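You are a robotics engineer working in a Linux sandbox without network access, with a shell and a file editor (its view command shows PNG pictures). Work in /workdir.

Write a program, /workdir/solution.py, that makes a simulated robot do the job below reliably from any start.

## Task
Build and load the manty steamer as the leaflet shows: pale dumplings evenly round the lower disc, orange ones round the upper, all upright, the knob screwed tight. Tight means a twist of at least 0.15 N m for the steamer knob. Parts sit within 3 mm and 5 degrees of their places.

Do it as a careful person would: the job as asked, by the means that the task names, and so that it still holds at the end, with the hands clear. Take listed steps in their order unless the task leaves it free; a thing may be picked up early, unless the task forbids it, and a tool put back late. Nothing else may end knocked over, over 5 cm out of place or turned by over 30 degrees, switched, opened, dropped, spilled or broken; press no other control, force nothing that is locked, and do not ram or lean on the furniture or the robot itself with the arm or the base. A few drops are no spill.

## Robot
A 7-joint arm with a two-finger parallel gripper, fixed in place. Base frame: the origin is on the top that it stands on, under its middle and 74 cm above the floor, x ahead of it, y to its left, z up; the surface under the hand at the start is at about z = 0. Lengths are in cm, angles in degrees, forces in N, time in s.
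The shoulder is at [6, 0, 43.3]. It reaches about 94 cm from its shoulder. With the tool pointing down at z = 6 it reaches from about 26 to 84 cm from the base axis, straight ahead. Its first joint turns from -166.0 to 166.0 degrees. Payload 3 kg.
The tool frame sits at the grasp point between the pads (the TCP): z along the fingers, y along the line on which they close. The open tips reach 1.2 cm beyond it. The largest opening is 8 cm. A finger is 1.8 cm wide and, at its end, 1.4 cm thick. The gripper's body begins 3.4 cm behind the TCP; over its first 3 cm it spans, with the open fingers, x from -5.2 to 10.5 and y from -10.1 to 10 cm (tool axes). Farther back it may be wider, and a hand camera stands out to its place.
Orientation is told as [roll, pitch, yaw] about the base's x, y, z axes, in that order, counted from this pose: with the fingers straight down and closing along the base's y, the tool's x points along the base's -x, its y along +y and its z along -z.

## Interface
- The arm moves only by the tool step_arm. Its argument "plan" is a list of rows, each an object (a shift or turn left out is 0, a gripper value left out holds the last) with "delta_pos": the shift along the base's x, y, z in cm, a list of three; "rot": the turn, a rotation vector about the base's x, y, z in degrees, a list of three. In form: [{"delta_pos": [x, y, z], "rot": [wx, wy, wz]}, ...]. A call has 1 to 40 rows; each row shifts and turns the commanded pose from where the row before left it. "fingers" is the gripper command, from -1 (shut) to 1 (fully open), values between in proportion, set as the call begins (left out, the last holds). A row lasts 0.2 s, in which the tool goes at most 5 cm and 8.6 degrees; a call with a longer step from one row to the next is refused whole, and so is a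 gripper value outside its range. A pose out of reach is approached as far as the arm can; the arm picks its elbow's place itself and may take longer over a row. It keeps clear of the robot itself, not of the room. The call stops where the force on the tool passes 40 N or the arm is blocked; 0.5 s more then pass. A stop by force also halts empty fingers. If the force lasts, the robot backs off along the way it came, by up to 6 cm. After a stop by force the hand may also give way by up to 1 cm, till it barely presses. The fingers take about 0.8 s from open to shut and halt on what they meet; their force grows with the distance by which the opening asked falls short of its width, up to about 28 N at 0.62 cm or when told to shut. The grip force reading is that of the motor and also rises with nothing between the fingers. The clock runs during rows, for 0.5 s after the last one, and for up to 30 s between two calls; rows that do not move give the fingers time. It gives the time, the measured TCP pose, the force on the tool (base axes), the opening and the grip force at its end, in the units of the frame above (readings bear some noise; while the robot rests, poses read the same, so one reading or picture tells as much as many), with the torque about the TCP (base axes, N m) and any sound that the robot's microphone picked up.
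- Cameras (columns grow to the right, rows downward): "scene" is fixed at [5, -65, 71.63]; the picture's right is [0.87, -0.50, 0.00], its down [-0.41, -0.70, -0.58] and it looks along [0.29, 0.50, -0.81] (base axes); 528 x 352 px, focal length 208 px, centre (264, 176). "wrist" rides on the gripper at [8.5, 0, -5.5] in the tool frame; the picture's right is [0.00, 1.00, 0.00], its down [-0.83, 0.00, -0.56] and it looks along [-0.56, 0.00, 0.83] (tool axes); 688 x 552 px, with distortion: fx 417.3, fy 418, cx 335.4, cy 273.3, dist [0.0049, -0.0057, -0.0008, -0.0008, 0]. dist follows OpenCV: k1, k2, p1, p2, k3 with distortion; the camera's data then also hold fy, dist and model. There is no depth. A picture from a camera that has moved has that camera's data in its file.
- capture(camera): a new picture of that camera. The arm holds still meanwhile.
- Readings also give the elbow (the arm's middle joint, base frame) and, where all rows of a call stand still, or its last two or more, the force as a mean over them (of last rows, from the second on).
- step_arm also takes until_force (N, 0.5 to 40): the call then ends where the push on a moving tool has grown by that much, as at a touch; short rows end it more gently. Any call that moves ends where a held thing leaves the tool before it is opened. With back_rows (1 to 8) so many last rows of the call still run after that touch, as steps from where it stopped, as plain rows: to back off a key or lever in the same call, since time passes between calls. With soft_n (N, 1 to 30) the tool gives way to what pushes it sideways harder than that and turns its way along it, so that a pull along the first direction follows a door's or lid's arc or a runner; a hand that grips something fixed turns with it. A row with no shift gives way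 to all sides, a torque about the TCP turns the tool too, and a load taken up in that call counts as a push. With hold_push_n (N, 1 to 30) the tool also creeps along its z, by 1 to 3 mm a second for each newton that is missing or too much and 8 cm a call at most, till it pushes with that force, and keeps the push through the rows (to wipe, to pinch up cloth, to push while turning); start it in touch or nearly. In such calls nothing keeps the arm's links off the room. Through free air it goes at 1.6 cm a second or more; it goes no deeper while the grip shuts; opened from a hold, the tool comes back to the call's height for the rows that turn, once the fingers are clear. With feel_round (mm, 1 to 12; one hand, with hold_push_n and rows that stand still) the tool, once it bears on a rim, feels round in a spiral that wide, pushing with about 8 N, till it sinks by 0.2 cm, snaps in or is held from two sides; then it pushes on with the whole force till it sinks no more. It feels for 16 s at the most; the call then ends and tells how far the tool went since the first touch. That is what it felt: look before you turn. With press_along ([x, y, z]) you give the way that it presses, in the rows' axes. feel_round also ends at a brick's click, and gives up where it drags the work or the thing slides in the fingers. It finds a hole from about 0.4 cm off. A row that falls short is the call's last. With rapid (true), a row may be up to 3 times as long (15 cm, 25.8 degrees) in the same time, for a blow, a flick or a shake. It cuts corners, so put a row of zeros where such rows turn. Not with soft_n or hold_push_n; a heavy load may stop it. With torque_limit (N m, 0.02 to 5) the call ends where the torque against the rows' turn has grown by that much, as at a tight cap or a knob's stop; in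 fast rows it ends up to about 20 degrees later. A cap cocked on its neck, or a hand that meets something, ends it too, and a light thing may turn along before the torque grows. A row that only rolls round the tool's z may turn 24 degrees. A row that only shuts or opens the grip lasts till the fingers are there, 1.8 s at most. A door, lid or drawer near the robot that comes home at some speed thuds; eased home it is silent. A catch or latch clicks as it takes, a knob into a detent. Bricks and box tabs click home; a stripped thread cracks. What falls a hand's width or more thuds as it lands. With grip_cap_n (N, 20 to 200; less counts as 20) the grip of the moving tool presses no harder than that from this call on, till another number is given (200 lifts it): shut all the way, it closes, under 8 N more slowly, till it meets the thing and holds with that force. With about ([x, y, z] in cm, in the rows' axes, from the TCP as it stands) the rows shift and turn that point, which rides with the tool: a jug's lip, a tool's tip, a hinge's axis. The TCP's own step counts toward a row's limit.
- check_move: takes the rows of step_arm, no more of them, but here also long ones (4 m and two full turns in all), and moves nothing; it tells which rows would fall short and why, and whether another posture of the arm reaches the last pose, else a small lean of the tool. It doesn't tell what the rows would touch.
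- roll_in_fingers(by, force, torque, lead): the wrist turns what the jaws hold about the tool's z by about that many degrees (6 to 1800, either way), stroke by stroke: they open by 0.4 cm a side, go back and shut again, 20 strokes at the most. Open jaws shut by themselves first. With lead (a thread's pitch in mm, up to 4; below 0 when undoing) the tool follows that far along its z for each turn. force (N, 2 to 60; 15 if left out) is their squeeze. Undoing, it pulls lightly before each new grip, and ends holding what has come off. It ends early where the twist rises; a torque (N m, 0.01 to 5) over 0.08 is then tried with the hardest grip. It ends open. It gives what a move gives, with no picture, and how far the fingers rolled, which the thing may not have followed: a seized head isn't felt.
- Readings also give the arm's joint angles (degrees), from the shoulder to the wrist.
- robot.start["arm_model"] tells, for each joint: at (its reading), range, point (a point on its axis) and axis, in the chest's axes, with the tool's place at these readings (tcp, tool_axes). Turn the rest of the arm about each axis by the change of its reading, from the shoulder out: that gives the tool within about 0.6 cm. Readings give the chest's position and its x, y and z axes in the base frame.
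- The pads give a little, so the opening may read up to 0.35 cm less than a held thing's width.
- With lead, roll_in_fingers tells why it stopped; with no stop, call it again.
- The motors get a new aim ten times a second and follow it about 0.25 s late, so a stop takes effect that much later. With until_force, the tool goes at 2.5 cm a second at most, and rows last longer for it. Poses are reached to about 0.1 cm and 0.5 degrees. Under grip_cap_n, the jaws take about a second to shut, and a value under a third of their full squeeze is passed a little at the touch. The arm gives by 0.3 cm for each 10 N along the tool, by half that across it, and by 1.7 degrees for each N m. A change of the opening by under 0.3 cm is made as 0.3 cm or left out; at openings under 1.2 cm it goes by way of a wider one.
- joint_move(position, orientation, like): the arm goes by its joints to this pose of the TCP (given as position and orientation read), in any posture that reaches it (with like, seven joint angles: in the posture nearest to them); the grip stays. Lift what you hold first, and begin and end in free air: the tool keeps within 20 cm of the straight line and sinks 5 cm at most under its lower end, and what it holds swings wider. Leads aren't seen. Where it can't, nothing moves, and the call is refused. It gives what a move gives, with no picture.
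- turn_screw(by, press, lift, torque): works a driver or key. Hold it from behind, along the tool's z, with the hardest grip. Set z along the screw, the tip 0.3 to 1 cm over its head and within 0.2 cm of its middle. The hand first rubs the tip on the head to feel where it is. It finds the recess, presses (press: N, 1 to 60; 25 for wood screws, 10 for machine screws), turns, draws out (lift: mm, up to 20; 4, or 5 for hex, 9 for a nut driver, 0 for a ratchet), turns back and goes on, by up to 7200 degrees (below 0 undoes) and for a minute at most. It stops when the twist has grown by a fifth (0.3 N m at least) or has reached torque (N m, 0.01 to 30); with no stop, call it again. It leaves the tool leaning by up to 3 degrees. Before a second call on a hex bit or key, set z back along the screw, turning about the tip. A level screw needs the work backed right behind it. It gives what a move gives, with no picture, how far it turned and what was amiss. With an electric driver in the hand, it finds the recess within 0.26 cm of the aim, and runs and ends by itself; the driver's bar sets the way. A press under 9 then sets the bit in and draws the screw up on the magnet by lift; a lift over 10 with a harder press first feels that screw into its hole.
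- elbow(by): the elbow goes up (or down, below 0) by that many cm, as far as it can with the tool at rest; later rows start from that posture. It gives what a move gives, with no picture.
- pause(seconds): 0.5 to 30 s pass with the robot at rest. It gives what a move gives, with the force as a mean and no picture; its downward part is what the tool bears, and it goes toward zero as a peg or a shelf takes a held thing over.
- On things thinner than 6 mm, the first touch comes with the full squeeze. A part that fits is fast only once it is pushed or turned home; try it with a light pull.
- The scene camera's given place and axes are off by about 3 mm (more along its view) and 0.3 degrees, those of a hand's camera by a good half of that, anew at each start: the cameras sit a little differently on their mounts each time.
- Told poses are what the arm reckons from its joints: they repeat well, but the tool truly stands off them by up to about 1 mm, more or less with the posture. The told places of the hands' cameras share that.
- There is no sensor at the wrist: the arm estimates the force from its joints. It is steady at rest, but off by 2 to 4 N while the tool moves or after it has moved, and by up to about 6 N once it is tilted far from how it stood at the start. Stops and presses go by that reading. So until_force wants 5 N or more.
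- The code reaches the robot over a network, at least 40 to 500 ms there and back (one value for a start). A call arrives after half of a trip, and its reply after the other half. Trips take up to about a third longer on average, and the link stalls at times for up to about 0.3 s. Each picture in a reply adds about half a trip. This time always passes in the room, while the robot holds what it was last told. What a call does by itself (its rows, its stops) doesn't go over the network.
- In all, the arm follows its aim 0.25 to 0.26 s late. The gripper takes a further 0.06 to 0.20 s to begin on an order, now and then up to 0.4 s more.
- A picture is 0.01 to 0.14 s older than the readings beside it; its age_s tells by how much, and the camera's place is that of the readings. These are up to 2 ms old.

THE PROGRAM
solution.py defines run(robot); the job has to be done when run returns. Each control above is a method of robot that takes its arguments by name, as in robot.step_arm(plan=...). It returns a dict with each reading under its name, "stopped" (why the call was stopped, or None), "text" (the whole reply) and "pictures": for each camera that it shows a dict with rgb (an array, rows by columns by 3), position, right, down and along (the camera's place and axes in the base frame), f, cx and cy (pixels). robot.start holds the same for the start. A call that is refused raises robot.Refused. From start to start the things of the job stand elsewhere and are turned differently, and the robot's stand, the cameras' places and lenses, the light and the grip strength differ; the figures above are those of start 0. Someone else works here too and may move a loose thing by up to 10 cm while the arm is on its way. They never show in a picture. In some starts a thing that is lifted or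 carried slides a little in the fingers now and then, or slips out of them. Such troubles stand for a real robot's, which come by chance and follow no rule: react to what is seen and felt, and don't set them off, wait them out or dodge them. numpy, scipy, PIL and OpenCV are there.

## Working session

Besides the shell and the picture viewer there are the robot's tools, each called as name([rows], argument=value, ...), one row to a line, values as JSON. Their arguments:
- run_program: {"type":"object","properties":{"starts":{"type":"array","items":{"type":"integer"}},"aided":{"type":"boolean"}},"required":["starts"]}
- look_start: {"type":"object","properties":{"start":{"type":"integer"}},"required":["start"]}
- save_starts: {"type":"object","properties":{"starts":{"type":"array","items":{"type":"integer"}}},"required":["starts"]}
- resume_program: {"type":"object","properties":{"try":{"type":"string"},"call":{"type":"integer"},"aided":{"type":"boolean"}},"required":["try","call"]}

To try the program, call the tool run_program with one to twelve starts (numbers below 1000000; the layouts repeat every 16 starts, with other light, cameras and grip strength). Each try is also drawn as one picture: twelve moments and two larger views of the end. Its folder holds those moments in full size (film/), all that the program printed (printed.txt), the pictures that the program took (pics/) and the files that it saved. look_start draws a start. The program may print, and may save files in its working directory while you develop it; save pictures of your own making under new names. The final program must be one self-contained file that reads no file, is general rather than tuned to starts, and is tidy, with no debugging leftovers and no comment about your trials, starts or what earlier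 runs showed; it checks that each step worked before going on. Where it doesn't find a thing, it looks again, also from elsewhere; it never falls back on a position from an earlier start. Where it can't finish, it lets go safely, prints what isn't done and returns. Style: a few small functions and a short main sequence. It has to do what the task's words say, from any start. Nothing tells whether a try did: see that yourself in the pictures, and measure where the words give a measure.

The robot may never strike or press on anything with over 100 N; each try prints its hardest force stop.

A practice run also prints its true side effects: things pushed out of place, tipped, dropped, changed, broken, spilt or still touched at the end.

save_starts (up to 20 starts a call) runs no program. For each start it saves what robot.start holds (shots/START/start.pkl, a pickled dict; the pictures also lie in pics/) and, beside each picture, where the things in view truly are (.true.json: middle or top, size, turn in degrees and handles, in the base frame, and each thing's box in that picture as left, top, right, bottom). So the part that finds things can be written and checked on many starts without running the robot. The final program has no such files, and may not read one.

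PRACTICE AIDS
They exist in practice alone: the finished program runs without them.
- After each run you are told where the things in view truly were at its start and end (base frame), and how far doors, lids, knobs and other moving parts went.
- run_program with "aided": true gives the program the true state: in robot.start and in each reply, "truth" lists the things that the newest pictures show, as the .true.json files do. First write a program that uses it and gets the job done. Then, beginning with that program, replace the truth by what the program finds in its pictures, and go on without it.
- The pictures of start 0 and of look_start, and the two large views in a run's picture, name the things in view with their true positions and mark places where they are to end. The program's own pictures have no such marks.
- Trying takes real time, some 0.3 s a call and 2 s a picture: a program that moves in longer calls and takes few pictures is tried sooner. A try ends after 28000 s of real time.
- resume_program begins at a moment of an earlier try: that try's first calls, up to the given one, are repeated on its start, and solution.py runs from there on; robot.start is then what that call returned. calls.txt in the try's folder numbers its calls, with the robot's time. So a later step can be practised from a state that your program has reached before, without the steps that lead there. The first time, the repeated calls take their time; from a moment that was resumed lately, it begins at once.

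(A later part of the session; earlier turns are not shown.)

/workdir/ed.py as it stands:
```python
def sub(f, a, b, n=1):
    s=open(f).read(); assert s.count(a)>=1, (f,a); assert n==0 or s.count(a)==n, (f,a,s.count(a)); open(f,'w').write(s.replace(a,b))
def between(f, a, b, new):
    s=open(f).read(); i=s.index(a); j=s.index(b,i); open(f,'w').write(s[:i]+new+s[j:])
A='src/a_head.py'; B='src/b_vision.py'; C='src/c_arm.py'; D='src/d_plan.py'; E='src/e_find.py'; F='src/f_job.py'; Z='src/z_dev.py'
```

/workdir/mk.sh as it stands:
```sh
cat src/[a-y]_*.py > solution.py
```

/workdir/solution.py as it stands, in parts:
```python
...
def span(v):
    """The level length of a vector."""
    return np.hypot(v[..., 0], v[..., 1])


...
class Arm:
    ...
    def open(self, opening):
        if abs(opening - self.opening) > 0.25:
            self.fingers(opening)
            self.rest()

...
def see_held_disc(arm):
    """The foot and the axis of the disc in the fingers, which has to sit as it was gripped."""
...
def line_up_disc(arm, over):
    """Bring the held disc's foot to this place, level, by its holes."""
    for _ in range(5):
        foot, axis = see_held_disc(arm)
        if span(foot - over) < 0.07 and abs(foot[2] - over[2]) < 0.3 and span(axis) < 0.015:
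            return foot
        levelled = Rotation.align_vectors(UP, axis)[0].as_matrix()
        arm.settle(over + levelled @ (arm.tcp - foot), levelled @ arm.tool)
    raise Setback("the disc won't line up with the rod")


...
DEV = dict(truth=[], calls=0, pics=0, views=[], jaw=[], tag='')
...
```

```bash
cd /workdir && grep TRY runs/068_start883/printed.txt | sort -k3,3 -s | cut -d' ' -f3- | cut -c1-110; grep -v '^$' runs/068_start883/printed.txt | grep -v TRY | head
```

```text
a 0 (5.2, 0.0, 1.0) (4.92, 0.6, 1.2) (4.66, 2.2, 1.1) (4.66, 1.4)
a 0 (5.18, 0.0, 1.0) (4.88, 0.2, 1.2) (4.64, 1.4, 1.2) (4.64, 1.4)
a 0 (5.2, 0.0, 1.0) (4.92, 0.6, 0.7) (4.66, 1.5, 1.2) (4.66, 0.5)
a 0 (5.2, 0.1, 1.0) (4.92, 1.2, 1.2) (4.68, 1.2, 1.1) (4.66, 1.2)
a 0 (5.26, 0.0, 0.9) (4.96, 0.2, 1.3) (4.7, 1.0, 1.0) (4.7, 1.1)
a 0 (5.24, 0.0, 0.7) (4.96, 0.4, 1.3) (4.72, 1.3, 1.2) (4.7, 0.9)
a 0 (5.2, 0.0, 1.0) (4.9, 0.5, 1.2) (4.64, 1.1, 1.1) (4.64, 1.2)
a 0 (5.2, 0.1, 0.9) (4.9, 0.5, 1.3) (4.58, 2.1, 1.0) (4.56, 1.1)
a 0 (5.26, 0.0, 1.0) (4.96, 0.1, 1.2) (4.7, 1.1, 1.1) (4.7, 0.6)
a 0 (5.2, 0.0, 1.0) (4.92, 0.6, 1.2) (4.66, 1.4, 1.1) (4.66, 1.0)
a 0 (5.24, 0.0, 1.0) (4.96, 0.2, 1.2) (4.72, 1.6, 1.1) (4.7, 1.6)
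a 0 (5.22, 0.0, 0.9) (4.94, 0.4, 1.3) (5.72, 0.0, 0.9) (4.64, 1.1)
a 0 (5.2, 0.2, 0.9) (4.92, 0.2, 1.3) (4.66, 1.1, 1.1) (4.66, 1.1)
a 0 (5.2, 0.1, 1.2) (4.92, 0.6, 1.2) (4.68, 1.1, 1.1) (4.66, 0.9)
b 1 (5.26, 0.0, 0.9) (4.98, 0.9, 0.8) (4.1, 8.0, 1.0) (4.8, 0.8)
b 0 (5.24, 0.2, 0.9) (4.96, 0.2, 1.3) (4.68, 0.9, 1.2) (4.68, 0.9)
b 0 (5.24, 0.1, 1.0) (4.96, 0.4, 1.2) (4.7, 1.1, 1.2) (4.68, 1.0)
b 0 (5.26, 0.0, 1.0) (4.96, 0.1, 1.2) (4.7, 0.7, 1.1) (4.7, 0.6)
b 0 (5.2, 0.1, 1.0) (4.92, 0.9, 1.2) (4.68, 1.4, 1.2) (4.66, 0.7)
b 0 (5.26, 0.0, 1.0) (4.96, 0.0, 1.2) (4.72, 1.1, 1.1) (4.7, 1.1)
b 0 (5.24, 0.0, 1.0) (4.96, 0.7, 1.3) (4.68, 1.5, 1.1) (4.68, 1.2)
b 0 (5.26, 0.0, 1.0) (4.96, 0.4, 1.2) (4.7, 0.6, 1.2) (4.7, 0.5)
b 0 (5.26, 0.1, 0.9) (4.96, 0.1, 1.3) (4.7, 1.0, 1.0) (4.7, 1.2)
b 0 (5.26, 0.0, 1.0) (4.96, 0.6, 1.2) (4.7, 1.2, 1.2) (4.7, 1.1)
b 0 (5.2, 0.1, 1.0) (4.92, 0.3, 1.2) (4.66, 0.8, 1.1) (4.66, 1.2)
b 1 (5.2, 0.0, 1.0) (4.92, 0.6, 1.2) (4.08, 8.3, 1.0) (4.72, 1.0)
b 0 (5.2, 0.1, 0.9) (4.92, 0.6, 1.3) (4.66, 1.0, 1.2) (4.66, 1.1)
b 0 (5.26, 0.0, 0.9) (4.96, 0.1, 1.2) (4.7, 0.3, 1.1) (4.7, 0.6)
c 0 (5.2, 0.1, 1.0) (4.92, 0.4, 1.2) (4.6, 1.1, 1.0) (4.58, 1.2)
c 0 (5.24, 0.1, 1.0) (4.96, 0.2, 1.2) (4.68, 1.3, 1.2) (4.68, 0.8)
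c 0 (5.2, 0.2, 1.0) (4.9, 0.3, 1.2) (4.64, 1.1, 1.2) (4.64, 0.7)
c 0 (5.26, 0.0, 0.9) (4.96, 0.6, 1.3) (4.7, 0.9, 1.2) (4.7, 0.4)
c 0 (5.2, 0.0, 1.0) (4.92, 0.6, 1.2) (4.66, 1.2, 1.1) (4.66, 1.3)
c 1 (5.2, 0.0, 0.9) (4.92, 0.6, 1.3) (4.1, 8.8, 1.1) (4.72, 1.5)
c 0 (5.24, 0.1, 0.9) (4.96, 0.9, 1.3) (4.7, 0.5, 1.1) (4.68, 0.8)
c 1 (5.26, 0.0, 1.0) (4.96, 0.0, 1.2) (4.12, 8.0, 0.9) (4.76, 0.5)
c 0 (5.2, 0.0, 0.9) (4.92, 0.6, 0.8) (4.66, 0.2, 1.5) (4.66, 1.2)
c 0 (5.26, 0.0, 0.9) (4.96, 0.3, 1.3) (4.7, 1.2, 1.1) (4.7, 0.5)
c 0 (5.2, 0.0, 0.9) (4.92, 0.7, 1.3) (4.68, 0.8, 1.1) (4.68, 1.1)
c 0 (5.24, 0.1, 1.0) (4.96, 0.3, 1.2) (4.7, 0.6, 1.1) (4.68, 1.0)
c 0 (5.2, 0.1, 1.0) (4.92, 0.2, 1.2) (4.66, 1.7, 1.0) (4.66, 1.3)
c 0 (5.2, 0.0, 1.0) (4.92, 1.0, 1.3) (4.66, 1.3, 1.1) (4.66, 1.1)
d 0 (5.18, 0.1, 0.9) (4.88, 0.6, 1.3) (4.68, 0.1, 1.0) (4.72, 1.0)
d 0 (5.22, 0.0, 1.0) (4.92, 0.3, 1.3) (4.6, 2.1, 0.9) (4.58, 0.8)
d 0 (5.24, 0.1, 0.9) (4.96, 0.4, 1.3) (4.7, 1.5, 1.1) (4.68, 0.7)
d 0 (5.2, 0.0, 1.0) (4.92, 0.4, 1.2) (4.66, 1.0, 1.1) (4.66, 1.4)
d 0 (5.2, 0.1, 0.9) (4.92, 0.3, 1.3) (4.66, 0.6, 1.1) (4.66, 0.9)
d 0 (5.2, 0.0, 0.9) (4.92, 0.4, 1.3) (4.66, 0.8, 1.2) (4.64, 0.6)
d 1 (5.24, 0.1, 1.0) (4.96, 0.1, 1.3) (4.16, 8.7, 1.0) (4.74, 0.2)
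d 0 (5.2, 0.2, 1.0) (4.92, 0.8, 1.2) (4.66, 1.0, 1.2) (4.66, 1.1)
d 0 (5.2, 0.1, 0.9) (4.92, 0.5, 1.3) (4.68, 0.7, 1.2) (4.66, 1.0)
d 0 (5.26, 0.1, 1.0) (4.96, 0.0, 1.2) (4.7, 1.0, 1.1) (4.7, 0.9)
d 0 (5.26, 0.2, 1.0) (4.96, 0.4, 1.2) (4.7, 1.0, 1.2) (4.7, 0.8)
d 0 (5.2, 0.1, 0.9) (4.92, 1.0, 1.3) (4.68, 1.0, 1.1) (4.66, 1.2)
d 0 (5.26, 0.1, 0.9) (4.96, 0.5, 1.3) (4.7, 1.3, 1.1) (4.7, 1.0)
d 0 (5.26, 0.0, 1.0) (4.96, 0.2, 1.2) (4.7, 1.7, 1.1) (4.7, 1.0)
e 0 (5.22, 0.0, 0.9) (4.94, 0.7, 1.3) (4.68, 1.2, 1.2) (4.68, 1.0)
e 0 (5.18, 0.1, 0.9) (4.9, 0.3, 1.3) (4.64, 0.8, 1.1) (4.64, 1.2)
e 1 (5.2, 0.0, 0.9) (4.9, 0.1, 1.3) (4.12, 9.9, 1.0) (4.74, 0.9)
e 0 (5.26, 0.1, 0.9) (4.96, 0.4, 1.3) (4.7, 0.7, 1.0) (4.7, 0.5)
e 0 (5.26, 0.0, 0.9) (4.96, 0.3, 1.3) (4.7, 0.9, 1.1) (4.7, 0.6)
e 0 (5.22, 0.2, 0.9) (4.92, 0.2, 1.3) (4.6, 1.4, 0.9) (4.58, 1.7)
e 0 (5.18, 0.1, 1.0) (4.88, 0.0, 1.2) (4.56, 1.8, 1.0) (4.56, 1.0)
e 0 (5.26, 0.0, 1.0) (4.96, 0.0, 1.2) (4.7, 1.5, 1.1) (4.7, 1.0)
e 0 (5.2, 0.1, 1.0) (4.92, 0.5, 1.2) (4.66, 1.1, 1.1) (4.66, 1.1)
e 0 (5.2, 0.0, 0.9) (4.92, 1.5, 1.3) (4.66, 0.9, 1.2) (4.66, 0.8)
e 0 (5.16, 0.0, 1.0) (4.88, 0.6, 1.2) (4.56, 1.9, 1.0) (4.56, 1.0)
e 0 (5.28, 0.0, 1.0) (4.96, 0.1, 1.2) (4.72, 0.9, 1.2) (4.72, 1.3)
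e 0 (5.26, 0.1, 1.0) (4.96, 0.4, 1.2) (4.7, 0.5, 1.1) (4.7, 0.7)
e 0 (5.26, 0.2, 0.9) (4.96, 0.1, 1.3) (4.7, 1.1, 1.2) (4.7, 0.5)
```

```bash
cd /workdir && python - <<'EOF'
from ed import *
sub(F, '''    for _ in range(5):
        foot, axis = see_held_disc(arm)
        if span(foot - over) < 0.07 and''', '''    for slack in (0.07, 0.07, 0.08, 0.1, 0.12, 0.14):
        foot, axis = see_held_disc(arm)
        if span(foot - over) < slack and''')
EOF
sh mk.sh; python - <<'EOF'
import ast,re
s=open('/workdir/solution.py').read()
print(len(s.split('\n')), max(map(len,s.split('\n'))))
t=ast.parse(s)
names=[n.name for n in ast.walk(t) if isinstance(n,(ast.FunctionDef,ast.ClassDef))]+[x.id for n in t.body if isinstance(n,ast.Assign) for tg in n.targets for x in ast.walk(tg) if isinstance(x,ast.Name)]
print('unused', [n for n in names if len(re.findall(r'\b'+n+r'\b',s))<2])
print('long', [(n.name,n.end_lineno-n.lineno+1) for n in ast.walk(t) if isinstance(n,ast.FunctionDef) and n.end_lineno-n.lineno>22])
print(re.findall(r'open\(|pickle|truth|DEV|trial|\bstarts?\b', s))
EOF
python -m pyflakes solution.py 2>&1 | head; grep -n "open(" solution.py | head -30 | cut -c1-100; rm -rf src_069; cp -r src src_069; cp solution.py final_b.py
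```

```text
1284 120
unused ['run']
long [('plan_routes', 26)]
['start', 'start', 'start', 'start', 'start', 'open(', 'start', 'start', 'start', 'start', 'start', 'open(', 'open(', 'open(', 'open(', 'open(', 'open(', 'open(', 'open(', 'open(']
python3.13: No module named pyflakes
502:    def open(self, opening):
811:    arm.open(8.0)
822:    arm.open(8.0)
842:    arm.open(8.0)
955:    arm.open(thing.kind.opening)
997:    arm.open(opening)
1021:        arm.open(max(arm.opening, arm.load.kind.opening if arm.load else 5.0))
1104:    arm.open(8.0)
1221:    arm.open(KNOB.opening)
1237:    arm.open(KNOB.opening)
```

run_program(starts=[2011,2124,2237,2351,2464,2577,2690,2803,2916,3029,3142,3255], aided=false)

```text
start 2011: the program ran to its end; ended at 1551 s after 913 calls; force stops 0; side effects: none; picture: runs/069_start2011/film.png
truly, at the start (base frame, cm): steamer stand middle [54.7, -17.1, 7.4], turned -34.0 degrees; steamer disc middle [37.5, 1.6, 2.8], turned -68.0 degrees; meat dumpling middle [18.4, -18.7, 3.1], turned -57.0 degrees; meat dumpling middle [22.9, -26.0, 3.1], turned -7.0 degrees; meat dumpling middle [27.9, -33.1, 3.1], turned 43.0 degrees; meat dumpling middle [26.7, -18.4, 3.1], turned 93.0 degrees; meat dumpling middle [31.3, -25.8, 3.1], turned 143.0 degrees; steamer disc middle [78.7, -27.2, 2.8], turned -36.0 degrees; pumpkin dumpling middle [57.7, -40.3, 2.8], turned -51.0 degrees; pumpkin dumpling middle [62.9, -47.2, 2.8], turned -1.0 degrees; pumpkin dumpling middle [68.6, -53.8, 2.8], turned 49.0 degrees; pumpkin dumpling middle [66.0, -39.3, 2.8], turned 99.0 degrees; pumpkin dumpling middle [71.3, -46.1, 2.8], turned 149.0 degrees; steamer knob middle [41.8, -36.8, 1.9], turned -78.0 degrees; meat dumpling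 board middle [25.9, -24.0, 0.6], turned -57.0 degrees
truly, at the end (base frame, cm): steamer disc middle [54.6, -17.0, 5.0], turned -113.0 degrees; meat dumpling middle [52.6, -11.2, 4.4], turned 65.0 degrees; meat dumpling middle [48.5, -17.2, 4.4], turned 30.0 degrees; steamer disc middle [54.7, -17.0, 10.6], turned -22.0 degrees; pumpkin dumpling middle [59.8, -20.5, 9.7], turned -52.0 degrees; pumpkin dumpling middle [52.9, -23.0, 9.7], turned 50.0 degrees; pumpkin dumpling middle [48.4, -17.1, 9.7], turned 93.0 degrees; pumpkin dumpling middle [59.7, -13.2, 9.7], turned -158.0 degrees; pumpkin dumpling middle [52.7, -11.2, 9.7], turned 140.0 degrees; steamer knob middle [54.6, -17.0, 15.2], turned -101.0 degrees; steamer leaflet middle [78.6, 5.1, 13.3], turned -45.0 degrees; meat dumpling board middle [25.9, -24.0, 0.6], turned -57.0 degrees; pumpkin dumpling board middle [65.7, -44.9, 0.6], turned -51.0 degrees
The steamer is built and loaded, and its knob is tight.

start 2124: the program ran to its end; ended at 1910 s after 1126 calls; force stops 0; side effects: none; picture: runs/069_start2124/film.png
truly, at the start (base frame, cm): steamer stand middle [55.4, -17.5, 7.4], turned -39.0 degrees; steamer disc middle [41.1, 3.4, 2.8], turned -50.0 degrees; meat dumpling middle [22.2, -14.7, 3.1], turned -70.0 degrees; meat dumpling middle [24.9, -22.9, 3.1], turned -20.0 degrees; meat dumpling middle [28.1, -31.0, 3.1], turned 30.0 degrees; meat dumpling middle [30.4, -16.4, 3.1], turned 80.0 degrees; meat dumpling middle [33.2, -24.6, 3.1], turned 130.0 degrees; steamer disc middle [76.6, -31.8, 2.8], turned -44.0 degrees; pumpkin dumpling middle [52.7, -47.8, 2.8], turned -34.0 degrees; pumpkin dumpling middle [59.7, -52.8, 2.8], turned 16.0 degrees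; pumpkin dumpling middle [67.1, -57.4, 2.8], turned 66.0 degrees; pumpkin dumpling middle [60.2, -44.3, 2.8], turned 116.0 degrees; pumpkin dumpling middle [67.4, -49.3, 2.8], turned 166.0 degrees; steamer knob middle [50.5, -34.3, 1.9], turned -29.0 degrees; meat dumpling board middle [28.3, -21.7, 0.6], turned -70.0 degrees; pumpkin dumpling board middle [61.7, -49.8, 0.6], turned -34.0 degrees
truly, at the end (base frame, cm): steamer disc middle [55.5, -17.6, 5.0], turned -75.0 degrees; meat dumpling middle [55.4, -23.7, 4.4], turned -35.0 degrees; meat dumpling middle [49.7, -19.3, 4.4], turned 39.0 degrees; steamer disc middle [55.5, -17.6, 10.6], turned -36.0 degrees; pumpkin dumpling middle [61.4, -19.7, 9.7], turned -57.0 degrees; pumpkin dumpling middle [55.4, -23.7, 9.7], turned 68.0 degrees; pumpkin dumpling middle [52.1, -12.5, 9.7], turned 57.0 degrees; pumpkin dumpling middle [59.3, -12.7, 9.7], turned 145.0 degrees; pumpkin dumpling middle [49.6, -19.3, 9.7], turned -143.0 degrees; steamer knob middle [55.5, -17.6, 15.2], turned -43.0 degrees; steamer leaflet middle [69.3, 7.9, 13.3], turned -48.0 degrees; meat dumpling board middle [28.3, -21.7, 0.6], turned -70.0 degrees
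Setback: stopped in row 4: the held thing left the tool; the commanded pose is now the measured one
The steamer is built and loaded, and its knob is tight.

start 2237: the program ran to its end; ended at 2762 s after 1399 calls; force stops 0; side effects: none; picture: runs/069_start2237/film.png
truly, at the start (base frame, cm): steamer stand middle [56.5, -17.9, 7.4], turned -40.0 degrees; steamer disc middle [40.4, 2.0, 2.8], turned -67.0 degrees; meat dumpling middle [21.4, -15.1, 3.1], turned -75.0 degrees; meat dumpling middle [23.4, -23.4, 3.1], turned -25.0 degrees; meat dumpling middle [25.9, -31.8, 3.1], turned 25.0 degrees; meat dumpling middle [29.3, -17.4, 3.1], turned 75.0 degrees; meat dumpling middle [31.4, -25.8, 3.1], turned 125.0 degrees; steamer disc middle [82.7, -34.1, 2.8], turned -44.0 degrees; pumpkin dumpling middle [59.6, -44.2, 2.8], turned -66.0 degrees; pumpkin dumpling middle [62.9, -52.2, 2.8], turned -16.0 degrees; pumpkin dumpling middle [66.7, -60.0, 2.8], turned 34.0 degrees; pumpkin dumpling middle [67.8, -45.3, 2.8], turned 84.0 degrees; pumpkin dumpling middle [71.2, -53.3, 2.8], turned 134.0 degrees; steamer knob middle [53.2, -37.7, 1.9], turned -21.0 degrees; meat dumpling board middle [26.8, -22.5, 0.6], turned -75.0 degrees
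truly, at the end (base frame, cm): steamer disc middle [56.5, -18.0, 5.0], turned -98.0 degrees; meat dumpling middle [56.3, -24.2, 4.3], turned 45.0 degrees; steamer disc middle [56.5, -18.0, 10.6], turned 16.0 degrees; pumpkin dumpling middle [56.3, -24.1, 9.7], turned 12.0 degrees; pumpkin dumpling middle [50.6, -19.8, 9.7], turned 43.0 degrees; pumpkin dumpling middle [62.3, -20.1, 9.7], turned -176.0 degrees; pumpkin dumpling middle [60.3, -13.2, 9.7], turned 62.0 degrees; pumpkin dumpling middle [53.0, -13.0, 9.7], turned 119.0 degrees; steamer knob middle [56.5, -18.0, 15.2], turned -57.0 degrees; steamer leaflet middle [86.0, -3.4, 13.3], turned -47.0 degrees; meat dumpling board middle [26.8, -22.5, 0.6], turned -75.0 degrees
Setback: the pale dumpling is not where it was
Setback: the fingers get no good hold of the orange dumpling
The steamer is built and loaded, and its knob is tight.

start 2351: the program ran to its end; ended at 1996 s after 1097 calls; force stops 0; side effects: none; picture: runs/069_start2351/film.png
truly, at the start (base frame, cm): steamer stand middle [50.5, 24.7, 7.4], turned 1.0 degrees; steamer disc middle [28.3, 27.5, 2.8], turned 6.0 degrees; meat dumpling middle [25.9, 1.8, 3.1], turned 1.0 degrees; meat dumpling middle [34.5, 1.8, 3.1], turned 51.0 degrees; meat dumpling middle [43.2, 2.2, 3.1], turned 101.0 degrees; meat dumpling middle [30.1, 9.0, 3.1], turned 151.0 degrees; meat dumpling middle [38.8, 9.0, 3.1], turned -159.0 degrees; steamer disc middle [72.4, 35.9, 2.8], turned -13.0 degrees; pumpkin dumpling middle [69.8, 8.5, 2.8], turned -7.0 degrees; pumpkin dumpling middle [78.3, 7.3, 2.8], turned 43.0 degrees; pumpkin dumpling middle [86.9, 6.5, 2.8], turned 93.0 degrees; pumpkin dumpling middle [74.9, 15.0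, 2.8], turned 143.0 degrees; pumpkin dumpling middle [83.5, 13.9, 2.8], turned -167.0 degrees; steamer knob middle [51.8, 5.2, 1.9], turned 30.0 degrees; steamer leaflet middle [52.0, 59.2, 13.3], turned 0.0 degrees; meat dumpling board middle [34.5, 5.4, 0.6], turned 1.0 degrees
truly, at the end (base frame, cm): steamer disc middle [50.6, 24.7, 5.0], turned -29.0 degrees; meat dumpling middle [54.8, 20.2, 4.4], turned 101.0 degrees; meat dumpling middle [47.6, 19.4, 4.4], turned 83.0 degrees; steamer disc middle [50.6, 24.7, 10.6], turned 6.0 degrees; pumpkin dumpling middle [56.2, 27.4, 9.7], turned 4.0 degrees; pumpkin dumpling middle [49.9, 30.9, 9.7], turned 106.0 degrees; pumpkin dumpling middle [47.6, 19.3, 9.7], turned 110.0 degrees; pumpkin dumpling middle [54.8, 20.2, 9.7], turned 123.0 degrees; pumpkin dumpling middle [44.5, 26.0, 9.7], turned -149.0 degrees; steamer knob middle [50.5, 24.7, 15.2], turned 14.0 degrees; meat dumpling board middle [34.5, 5.4, 0.6], turned 1.0 degrees; steamer leaflet middle [52.0, 59.2, 13.3], turned 0.0 degrees; pumpkin dumpling board middle [78.7, 10.8, 0.6], turned -7.0 degrees
Setback: the arm fell short
The steamer is built and loaded, and its knob is tight.

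start 2464: the program ran to its end; ended at 1757 s after 982 calls; force stops 0; side effects: none; picture: runs/069_start2464/film.png
truly, at the start (base frame, cm): steamer stand middle [52.9, -18.7, 7.4], turned -27.0 degrees; steamer disc middle [38.3, 6.9, 2.8], turned -72.0 degrees; meat dumpling middle [17.0, -15.6, 3.1], turned -44.0 degrees; meat dumpling middle [23.1, -21.7, 3.1], turned 6.0 degrees; meat dumpling middle [29.6, -27.4, 3.1], turned 56.0 degrees; meat dumpling middle [25.0, -13.4, 3.1], turned 106.0 degrees; meat dumpling middle [31.2, -19.5, 3.1], turned 156.0 degrees; steamer disc middle [79.9, -31.0, 2.8], turned -45.0 degrees; pumpkin dumpling middle [56.1, -44.0, 2.8], turned -34.0 degrees; pumpkin dumpling middle [63.1, -49.0, 2.8], turned 16.0 degrees; pumpkin dumpling middle [70.5, -53.6, 2.8], turned 66.0 degrees; pumpkin dumpling middle [63.7, -40.5, 2.8], turned 116.0 degrees; pumpkin dumpling middle [70.8, -45.5, 2.8], turned 166.0 degrees; steamer knob middle [41.6, -31.3, 1.9], turned -28.0 degrees; meat dumpling board middle [25.6, -19.1, 0.6], turned -44.0 degrees
truly, at the end (base frame, cm): steamer disc middle [52.7, -18.5, 5.0], turned -131.0 degrees; meat dumpling middle [50.7, -24.3, 4.4], turned -53.0 degrees; steamer disc middle [52.7, -18.4, 10.6], turned -22.0 degrees; pumpkin dumpling middle [57.7, -22.0, 9.7], turned -64.0 degrees; pumpkin dumpling middle [50.7, -24.3, 9.7], turned 61.0 degrees; pumpkin dumpling middle [46.5, -18.5, 9.7], turned 105.0 degrees; pumpkin dumpling middle [57.6, -14.9, 9.7], turned -160.0 degrees; pumpkin dumpling middle [50.8, -12.7, 9.7], turned 174.0 degrees; steamer knob middle [52.6, -18.5, 15.2], turned -56.0 degrees; steamer leaflet middle [81.9, -0.2, 13.3], turned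 -47.0 degrees; meat dumpling board middle [25.6, -19.1, 0.6], turned -44.0 degrees; pumpkin dumpling board middle [65.2, -46.0, 0.6], turned -34.0 degrees
The steamer is built and loaded, and its knob is tight.

start 2577: the program ran to its end; ended at 1736 s after 887 calls; force stops 0; side effects: none; picture: runs/069_start2577/film.png
truly, at the start (base frame, cm): steamer stand middle [55.0, -16.1, 7.4], turned -41.0 degrees; steamer disc middle [39.9, 3.8, 2.8], turned -38.0 degrees; meat dumpling middle [17.4, -14.9, 3.1], turned -38.0 degrees; meat dumpling middle [24.1, -20.3, 3.1], turned 12.0 degrees; meat dumpling middle [31.2, -25.4, 3.1], turned 62.0 degrees; meat dumpling middle [25.2, -11.9, 3.1], turned 112.0 degrees; meat dumpling middle [32.0, -17.4, 3.1], turned 162.0 degrees; steamer disc middle [80.9, -32.0, 2.8], turned -44.0 degrees; pumpkin dumpling middle [57.4, -41.3, 2.8], turned -72.0 degrees; pumpkin dumpling middle [59.9, -49.6, 2.8], turned -22.0 degrees; pumpkin dumpling middle [62.9, -57.7, 2.8], turned 28.0 degrees; pumpkin dumpling middle [65.5, -43.2, 2.8], turned 78.0 degrees; pumpkin dumpling middle [68.1, -51.5, 2.8], turned 128.0 degrees; steamer knob middle [48.7, -31.7, 1.9], turned -42.0 degrees; meat dumpling board middle [26.3, -17.5, 0.6], turned -38.0 degrees; pumpkin dumpling board middle [63.3, -48.5, 0.6], turned -72.0 degrees
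truly, at the end (base frame, cm): steamer disc middle [55.1, -16.0, 5.0], turned -84.0 degrees; meat dumpling middle [48.8, -16.4, 4.4], turned -28.0 degrees; meat dumpling middle [52.8, -10.3, 4.4], turned -123.0 degrees; steamer disc middle [55.1, -16.1, 10.6], turned -13.0 degrees; pumpkin dumpling middle [60.3, -19.5, 9.7], turned -65.0 degrees; pumpkin dumpling middle [60.0, -12.2, 9.7], turned -15.0 degrees; pumpkin dumpling middle [49.0, -16.4, 9.7], turned 36.0 degrees; pumpkin dumpling middle [53.4, -22.1, 9.7], turned 70.0 degrees; pumpkin dumpling middle [52.8, -10.3, 9.7], turned 143.0 degrees; steamer knob middle [55.0, -16.1, 15.2], turned -80.0 degrees; steamer leaflet middle [72.9, 7.9, 13.3], turned -49.0 degrees; meat dumpling board middle [26.3, -17.5, 0.6], turned -38.0 degrees
The steamer is built and loaded, and its knob is tight.

start 2690: the program ran to its end; ended at 1964 s after 1235 calls; force stops 0; side effects: none; picture: runs/069_start2690/film.png
truly, at the start (base frame, cm): steamer stand middle [52.9, 26.9, 7.4], turned 31.0 degrees; steamer disc middle [24.0, 28.4, 2.8], turned 19.0 degrees; meat dumpling middle [18.1, -0.1, 3.1], turned -2.0 degrees; meat dumpling middle [26.7, -0.6, 3.1], turned 48.0 degrees; meat dumpling middle [35.4, -0.7, 3.1], turned 98.0 degrees; meat dumpling middle [22.7, 6.8, 3.1], turned 148.0 degrees; meat dumpling middle [31.4, 6.4, 3.1], turned -162.0 degrees; steamer disc middle [77.0, 37.2, 2.8], turned 2.0 degrees; pumpkin dumpling middle [73.8, 3.0, 2.8], turned 21.0 degrees; pumpkin dumpling middle [81.9, 5.9, 2.8], turned 71.0 degrees; pumpkin dumpling middle [89.9, 9.3, 2.8], turned 121.0 degrees; pumpkin dumpling middle [75.3, 11.2, 2.8], turned 171.0 degrees; pumpkin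 dumpling middle [83.5, 14.2, 2.8], turned -139.0 degrees; steamer knob middle [48.5, 7.3, 1.9], turned -30.0 degrees; meat dumpling board middle [26.9, 3.0, 0.6], turned -2.0 degrees
truly, at the end (base frame, cm): steamer disc middle [52.7, 27.0, 5.0], turned -27.0 degrees; meat dumpling middle [46.8, 28.5, 4.4], turned -67.0 degrees; meat dumpling middle [56.7, 22.4, 4.4], turned 87.0 degrees; meat dumpling middle [49.5, 21.8, 4.4], turned 63.0 degrees; steamer disc middle [52.7, 27.0, 10.6], turned 35.0 degrees; pumpkin dumpling middle [58.5, 29.3, 9.7], turned -2.0 degrees; pumpkin dumpling middle [52.2, 33.2, 9.7], turned 110.0 degrees; pumpkin dumpling middle [46.7, 28.4, 9.7], turned 98.0 degrees; pumpkin dumpling middle [56.7, 22.3, 9.7], turned 117.0 degrees; pumpkin dumpling middle [49.4, 21.7, 9.7], turned -104.0 degrees; steamer knob middle [52.7, 27.0, 15.2], turned -57.0 degrees; steamer leaflet middle [52.0, 59.2, 13.3], turned 0.0 degrees
Setback: the pale dumpling is not where it was
Setback: stopped in row 6: the held thing left the tool; the commanded pose is now the measured one
The steamer is built and loaded, and its knob is tight.

start 2803: the program ran to its end; ended at 2378 s after 1392 calls; force stops 0; side effects: none; picture: runs/069_start2803/film.png
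truly, at the start (base frame, cm): steamer stand middle [53.9, 24.1, 7.4], turned -28.0 degrees; steamer disc middle [22.9, 33.1, 2.8], turned -2.0 degrees; meat dumpling middle [18.6, 9.1, 3.1], turned -9.0 degrees; meat dumpling middle [27.0, 7.6, 3.1], turned 41.0 degrees; meat dumpling middle [35.7, 6.6, 3.1], turned 91.0 degrees; meat dumpling middle [23.9, 15.5, 3.1], turned 141.0 degrees; meat dumpling middle [32.5, 14.1, 3.1], turned -169.0 degrees; steamer disc middle [81.9, 35.5, 2.8], turned 14.0 degrees; pumpkin dumpling middle [71.1, 9.3, 2.8], turned -16.0 degrees; pumpkin dumpling middle [79.3, 6.8, 2.8], turned 34.0 degrees; pumpkin dumpling middle [87.7, 4.7, 2.8], turned 84.0 degrees; pumpkin dumpling middle [77.1, 15.0, 2.8], turned 134.0 degrees; pumpkin dumpling middle [85.5, 12.5, 2.8], turned -176.0 degrees; steamer knob middle [58.1, 8.3, 1.9], turned -9.0 degrees; meat dumpling board middle [27.6, 11.2, 0.6], turned -9.0 degrees
truly, at the end (base frame, cm): steamer disc middle [53.8, 24.2, 5.0], turned -55.0 degrees; steamer disc middle [53.8, 24.2, 10.6], turned -31.0 degrees; pumpkin dumpling middle [59.7, 26.1, 9.7], turned -10.0 degrees; pumpkin dumpling middle [57.5, 19.2, 9.7], turned 94.0 degrees; pumpkin dumpling middle [50.2, 19.2, 9.7], turned 123.0 degrees; pumpkin dumpling middle [53.8, 30.2, 9.7], turned -62.0 degrees; pumpkin dumpling middle [48.0, 26.0, 9.7], turned -177.0 degrees; steamer knob middle [53.8, 24.1, 15.2], turned -37.0 degrees; steamer leaflet middle [44.7, 56.9, 13.3], turned 6.0 degrees; meat dumpling board middle [27.6, 11.2, 0.6], turned -9.0 degrees; pumpkin dumpling board middle [80.3, 10.3, 0.6], turned -16.0 degrees
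Setback: the pale dumpling is not where it was
Setback: the orange dumpling didn't come along
The steamer is built and loaded, and its knob is tight.

start 2916: the program ran to its end; ended at 1864 s after 1049 calls; force stops 0; side effects: none; picture: runs/069_start2916/film.png
truly, at the start (base frame, cm): steamer stand middle [48.1, 21.7, 7.4], turned -2.0 degrees; steamer disc middle [26.6, 35.2, 2.8], turned 7.0 degrees; meat dumpling middle [23.0, -0.2, 3.1], turned -5.0 degrees; meat dumpling middle [31.5, -1.1, 3.1], turned 45.0 degrees; meat dumpling middle [40.2, -1.5, 3.1], turned 95.0 degrees; meat dumpling middle [27.8, 6.6, 3.1], turned 145.0 degrees; meat dumpling middle [36.5, 5.7, 3.1], turned -165.0 degrees; steamer disc middle [78.9, 36.9, 2.8], turned -4.0 degrees; pumpkin dumpling middle [68.8, 9.6, 2.8], turned -16.0 degrees; pumpkin dumpling middle [77.0, 7.0, 2.8], turned 34.0 degrees; pumpkin dumpling middle [85.4, 4.8, 2.8], turned 84.0 degrees; pumpkin dumpling middle [74.9, 15.2, 2.8], turned 134.0 degrees; pumpkin dumpling middle [83.3, 12.7, 2.8], turned -176.0 degrees; steamer knob middle [54.0, 6.1, 1.9], turned -30.0 degrees; meat dumpling board middle [31.8, 2.5, 0.6], turned -5.0 degrees; pumpkin dumpling board middle [78.0, 10.4, 0.6], turned -16.0 degrees
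truly, at the end (base frame, cm): steamer disc middle [48.1, 21.6, 5.0], turned -42.0 degrees; meat dumpling middle [51.4, 16.4, 4.4], turned 19.0 degrees; meat dumpling middle [44.3, 16.7, 4.4], turned 16.0 degrees; steamer disc middle [48.1, 21.6, 10.6], turned 37.0 degrees; pumpkin dumpling middle [53.9, 23.3, 9.7], turned -13.0 degrees; pumpkin dumpling middle [51.5, 16.5, 9.7], turned -15.0 degrees; pumpkin dumpling middle [44.2, 16.8, 9.7], turned 110.0 degrees; pumpkin dumpling middle [48.3, 27.6, 9.7], turned 131.0 degrees; pumpkin dumpling middle [42.3, 23.7, 9.7], turned -143.0 degrees; steamer knob middle [48.1, 21.6, 15.2], turned -54.0 degrees; meat dumpling board middle [31.8, 2.5, 0.6], turned -5.0 degrees; steamer leaflet middle [52.8, 59.1, 13.3], turned 0.0 degrees; pumpkin dumpling board middle [78.0, 10.4, 0.6], turned -16.0 degrees
The steamer is built and loaded, and its knob is tight.

start 3029: the program ran to its end; ended at 2021 s after 1112 calls; force stops 0; side effects: none; picture: runs/069_start3029/film.png
truly, at the start (base frame, cm): steamer stand middle [55.7, -17.4, 7.4], turned -31.0 degrees; steamer disc middle [41.1, 9.3, 2.8], turned -55.0 degrees; meat dumpling middle [19.3, -6.8, 3.1], turned -45.0 degrees; meat dumpling middle [25.3, -13.0, 3.1], turned 5.0 degrees; meat dumpling middle [31.7, -18.9, 3.1], turned 55.0 degrees; meat dumpling middle [27.4, -4.8, 3.1], turned 105.0 degrees; meat dumpling middle [33.5, -10.9, 3.1], turned 155.0 degrees; steamer disc middle [80.7, -29.1, 2.8], turned -52.0 degrees; pumpkin dumpling middle [56.9, -44.3, 2.8], turned -56.0 degrees; pumpkin dumpling middle [61.5, -51.5, 2.8], turned -6.0 degrees; pumpkin dumpling middle [66.7, -58.5, 2.8], turned 44.0 degrees; pumpkin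 dumpling middle [65.2, -43.8, 2.8], turned 94.0 degrees; pumpkin dumpling middle [70.0, -51.1, 2.8], turned 144.0 degrees; steamer knob middle [41.8, -29.1, 1.9], turned -74.0 degrees; meat dumpling board middle [27.8, -10.4, 0.6], turned -45.0 degrees
truly, at the end (base frame, cm): steamer disc middle [55.6, -17.2, 5.0], turned -111.0 degrees; meat dumpling middle [54.3, -23.4, 4.4], turned -29.0 degrees; meat dumpling middle [49.4, -17.8, 4.4], turned -54.0 degrees; steamer disc middle [55.6, -17.2, 10.6], turned -27.0 degrees; pumpkin dumpling middle [60.8, -20.4, 9.7], turned -77.0 degrees; pumpkin dumpling middle [54.2, -23.1, 9.7], turned 43.0 degrees; pumpkin dumpling middle [49.5, -17.8, 9.7], turned 92.0 degrees; pumpkin dumpling middle [60.2, -13.2, 9.7], turned 83.0 degrees; pumpkin dumpling middle [53.1, -11.5, 9.7], turned 155.0 degrees; steamer knob middle [55.6, -17.3, 15.2], turned -99.0 degrees; steamer leaflet middle [78.6, 5.1, 13.3], turned -45.0 degrees; meat dumpling board middle [27.8, -10.4, 0.6], turned -45.0 degrees
Setback: the pale dumpling is not where it was
The steamer is built and loaded, and its knob is tight.

start 3142: the program ran to its end; ended at 2238 s after 1284 calls; force stops 0; side effects: none; picture: runs/069_start3142/film.png
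truly, at the start (base frame, cm): steamer stand middle [56.6, -18.9, 7.4], turned -59.0 degrees; steamer disc middle [38.9, 0.0, 2.8], turned -74.0 degrees; meat dumpling middle [20.2, -18.1, 3.1], turned -49.0 degrees; meat dumpling middle [25.6, -24.8, 3.1], turned 1.0 degrees; meat dumpling middle [31.5, -31.2, 3.1], turned 51.0 degrees; meat dumpling middle [28.4, -16.8, 3.1], turned 101.0 degrees; meat dumpling middle [34.0, -23.4, 3.1], turned 151.0 degrees; steamer disc middle [81.2, -32.5, 2.8], turned -49.0 degrees; pumpkin dumpling middle [57.2, -42.8, 2.8], turned -59.0 degrees; pumpkin dumpling middle [61.5, -50.2, 2.8], turned -9.0 degrees; pumpkin dumpling middle [66.3, -57.5, 2.8], turned 41.0 degrees; pumpkin dumpling middle [65.5, -42.8, 2.8], turned 91.0 degrees; pumpkin dumpling middle [69.9, -50.2, 2.8], turned 141.0 degrees; steamer knob middle [47.9, -36.2, 1.9], turned -64.0 degrees; meat dumpling board middle [28.4, -22.4, 0.6], turned -49.0 degrees; pumpkin dumpling board middle [64.6, -48.4, 0.6], turned -59.0 degrees
truly, at the end (base frame, cm): steamer disc middle [56.5, -18.8, 5.0], turned -111.0 degrees; meat dumpling middle [55.5, -24.8, 4.4], turned 48.0 degrees; meat dumpling middle [50.3, -19.7, 4.4], turned 30.0 degrees; steamer disc middle [56.4, -18.8, 10.6], turned -3.0 degrees; pumpkin dumpling middle [61.8, -21.6, 9.7], turned -67.0 degrees; pumpkin dumpling middle [60.9, -14.4, 9.7], turned 43.0 degrees; pumpkin dumpling middle [53.7, -13.3, 9.7], turned 34.0 degrees; pumpkin dumpling middle [55.3, -24.9, 9.7], turned 77.0 degrees; pumpkin dumpling middle [50.3, -19.7, 9.7], turned -144.0 degrees; steamer knob middle [56.5, -18.8, 15.2], turned -83.0 degrees; steamer leaflet middle [76.7, 2.8, 13.3], turned -45.0 degrees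; meat dumpling board middle [28.4, -22.4, 0.6], turned -49.0 degrees; pumpkin dumpling board middle [64.6, -48.4, 0.6], turned -59.0 degrees
Setback: the pale dumpling is not where it was
The steamer is built and loaded, and its knob is tight.

start 3255: the program ran to its end; ended at 1662 s after 956 calls; force stops 0; side effects: none; picture: runs/069_start3255/film.png
truly, at the start (base frame, cm): steamer stand middle [41.2, -3.6, 7.4], turned -140.0 degrees; steamer disc middle [68.3, 2.5, 2.8], turned -134.0 degrees; meat dumpling middle [56.9, 27.6, 3.1], turned -148.0 degrees; meat dumpling middle [49.5, 23.2, 3.1], turned -98.0 degrees; meat dumpling middle [42.3, 18.4, 3.1], turned -48.0 degrees; meat dumpling middle [57.0, 19.3, 3.1], turned 2.0 degrees; meat dumpling middle [49.6, 14.8, 3.1], turned 52.0 degrees; steamer disc middle [34.2, -27.9, 2.8], turned -135.0 degrees; pumpkin dumpling middle [14.5, -14.8, 2.8], turned -133.0 degrees; pumpkin dumpling middle [8.6, -21.0, 2.8], turned -83.0 degrees; pumpkin dumpling middle [2.9, -27.6, 2.8], turned -33.0 degrees; pumpkin dumpling middle [16.9, -22.7, 2.8], turned 17.0 degrees; pumpkin dumpling middle [10.9, -29.1, 2.8], turned 67.0 degrees; steamer knob middle [27.5, 9.1, 1.9], turned -148.0 degrees; meat dumpling board middle [51.4, 20.2, 0.6], turned -148.0 degrees
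truly, at the end (base frame, cm): steamer disc middle [41.1, -3.6, 5.0], turned -161.0 degrees; meat dumpling middle [41.9, -9.8, 4.3], turned 55.0 degrees; steamer disc middle [41.1, -3.6, 10.6], turned -106.0 degrees; pumpkin dumpling middle [47.2, -4.8, 9.7], turned -91.0 degrees; pumpkin dumpling middle [41.9, -9.7, 9.7], turned -64.0 degrees; pumpkin dumpling middle [35.6, -6.3, 9.7], turned -104.0 degrees; pumpkin dumpling middle [44.1, 1.8, 9.7], turned 140.0 degrees; pumpkin dumpling middle [36.7, 0.9, 9.7], turned 77.0 degrees; steamer knob middle [41.1, -3.6, 15.2], turned -176.0 degrees; meat dumpling board middle [51.4, 20.2, 0.6], turned -148.0 degrees; steamer leaflet middle [65.2, -32.2, 13.3], turned -134.0 degrees
The steamer is built and loaded, and its knob is tight.
```

```bash
cd /workdir && ls runs/069_start2011 && ls runs/069_start2011/pics | head -4 && cat runs/069_start2011/pics/$(ls runs/069_start2011/pics | grep json | sed -n 30p) | head -c 900; echo; grep -l "pale" t5*.py t4*.py | head; ls -la t5[0-5].py
```

```text
calls.txt
film
film.png
pics
printed.txt
solution.py
000_scene.json
000_scene.png
000_wrist.json
000_wrist.png
{"position": [40.18, -22.4, 11.67], "right": [-0.3833, 0.9236, 0.0012], "down": [0.6621, 0.2739, 0.6975], "along": [0.644, 0.2682, -0.7165], "f": 417.3, "cx": 335.4, "cy": 273.3, "fy": 418.0, "dist": [0.0049, -0.0057, -0.0008, -0.0008, 0], "model": "radial", "age_s": 0.041}
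t40.py
t43.py
-rw-r--r-- 1 agent agent  595 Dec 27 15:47 t50.py
-rw-r--r-- 1 agent agent 2044 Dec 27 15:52 t51.py
-rw-r--r-- 1 agent agent 1148 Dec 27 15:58 t52.py
-rw-r--r-- 1 agent agent  739 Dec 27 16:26 t53.py
-rw-r--r-- 1 agent agent  933 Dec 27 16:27 t54.py
-rw-r--r-- 1 agent agent  530 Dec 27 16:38 t55.py
```

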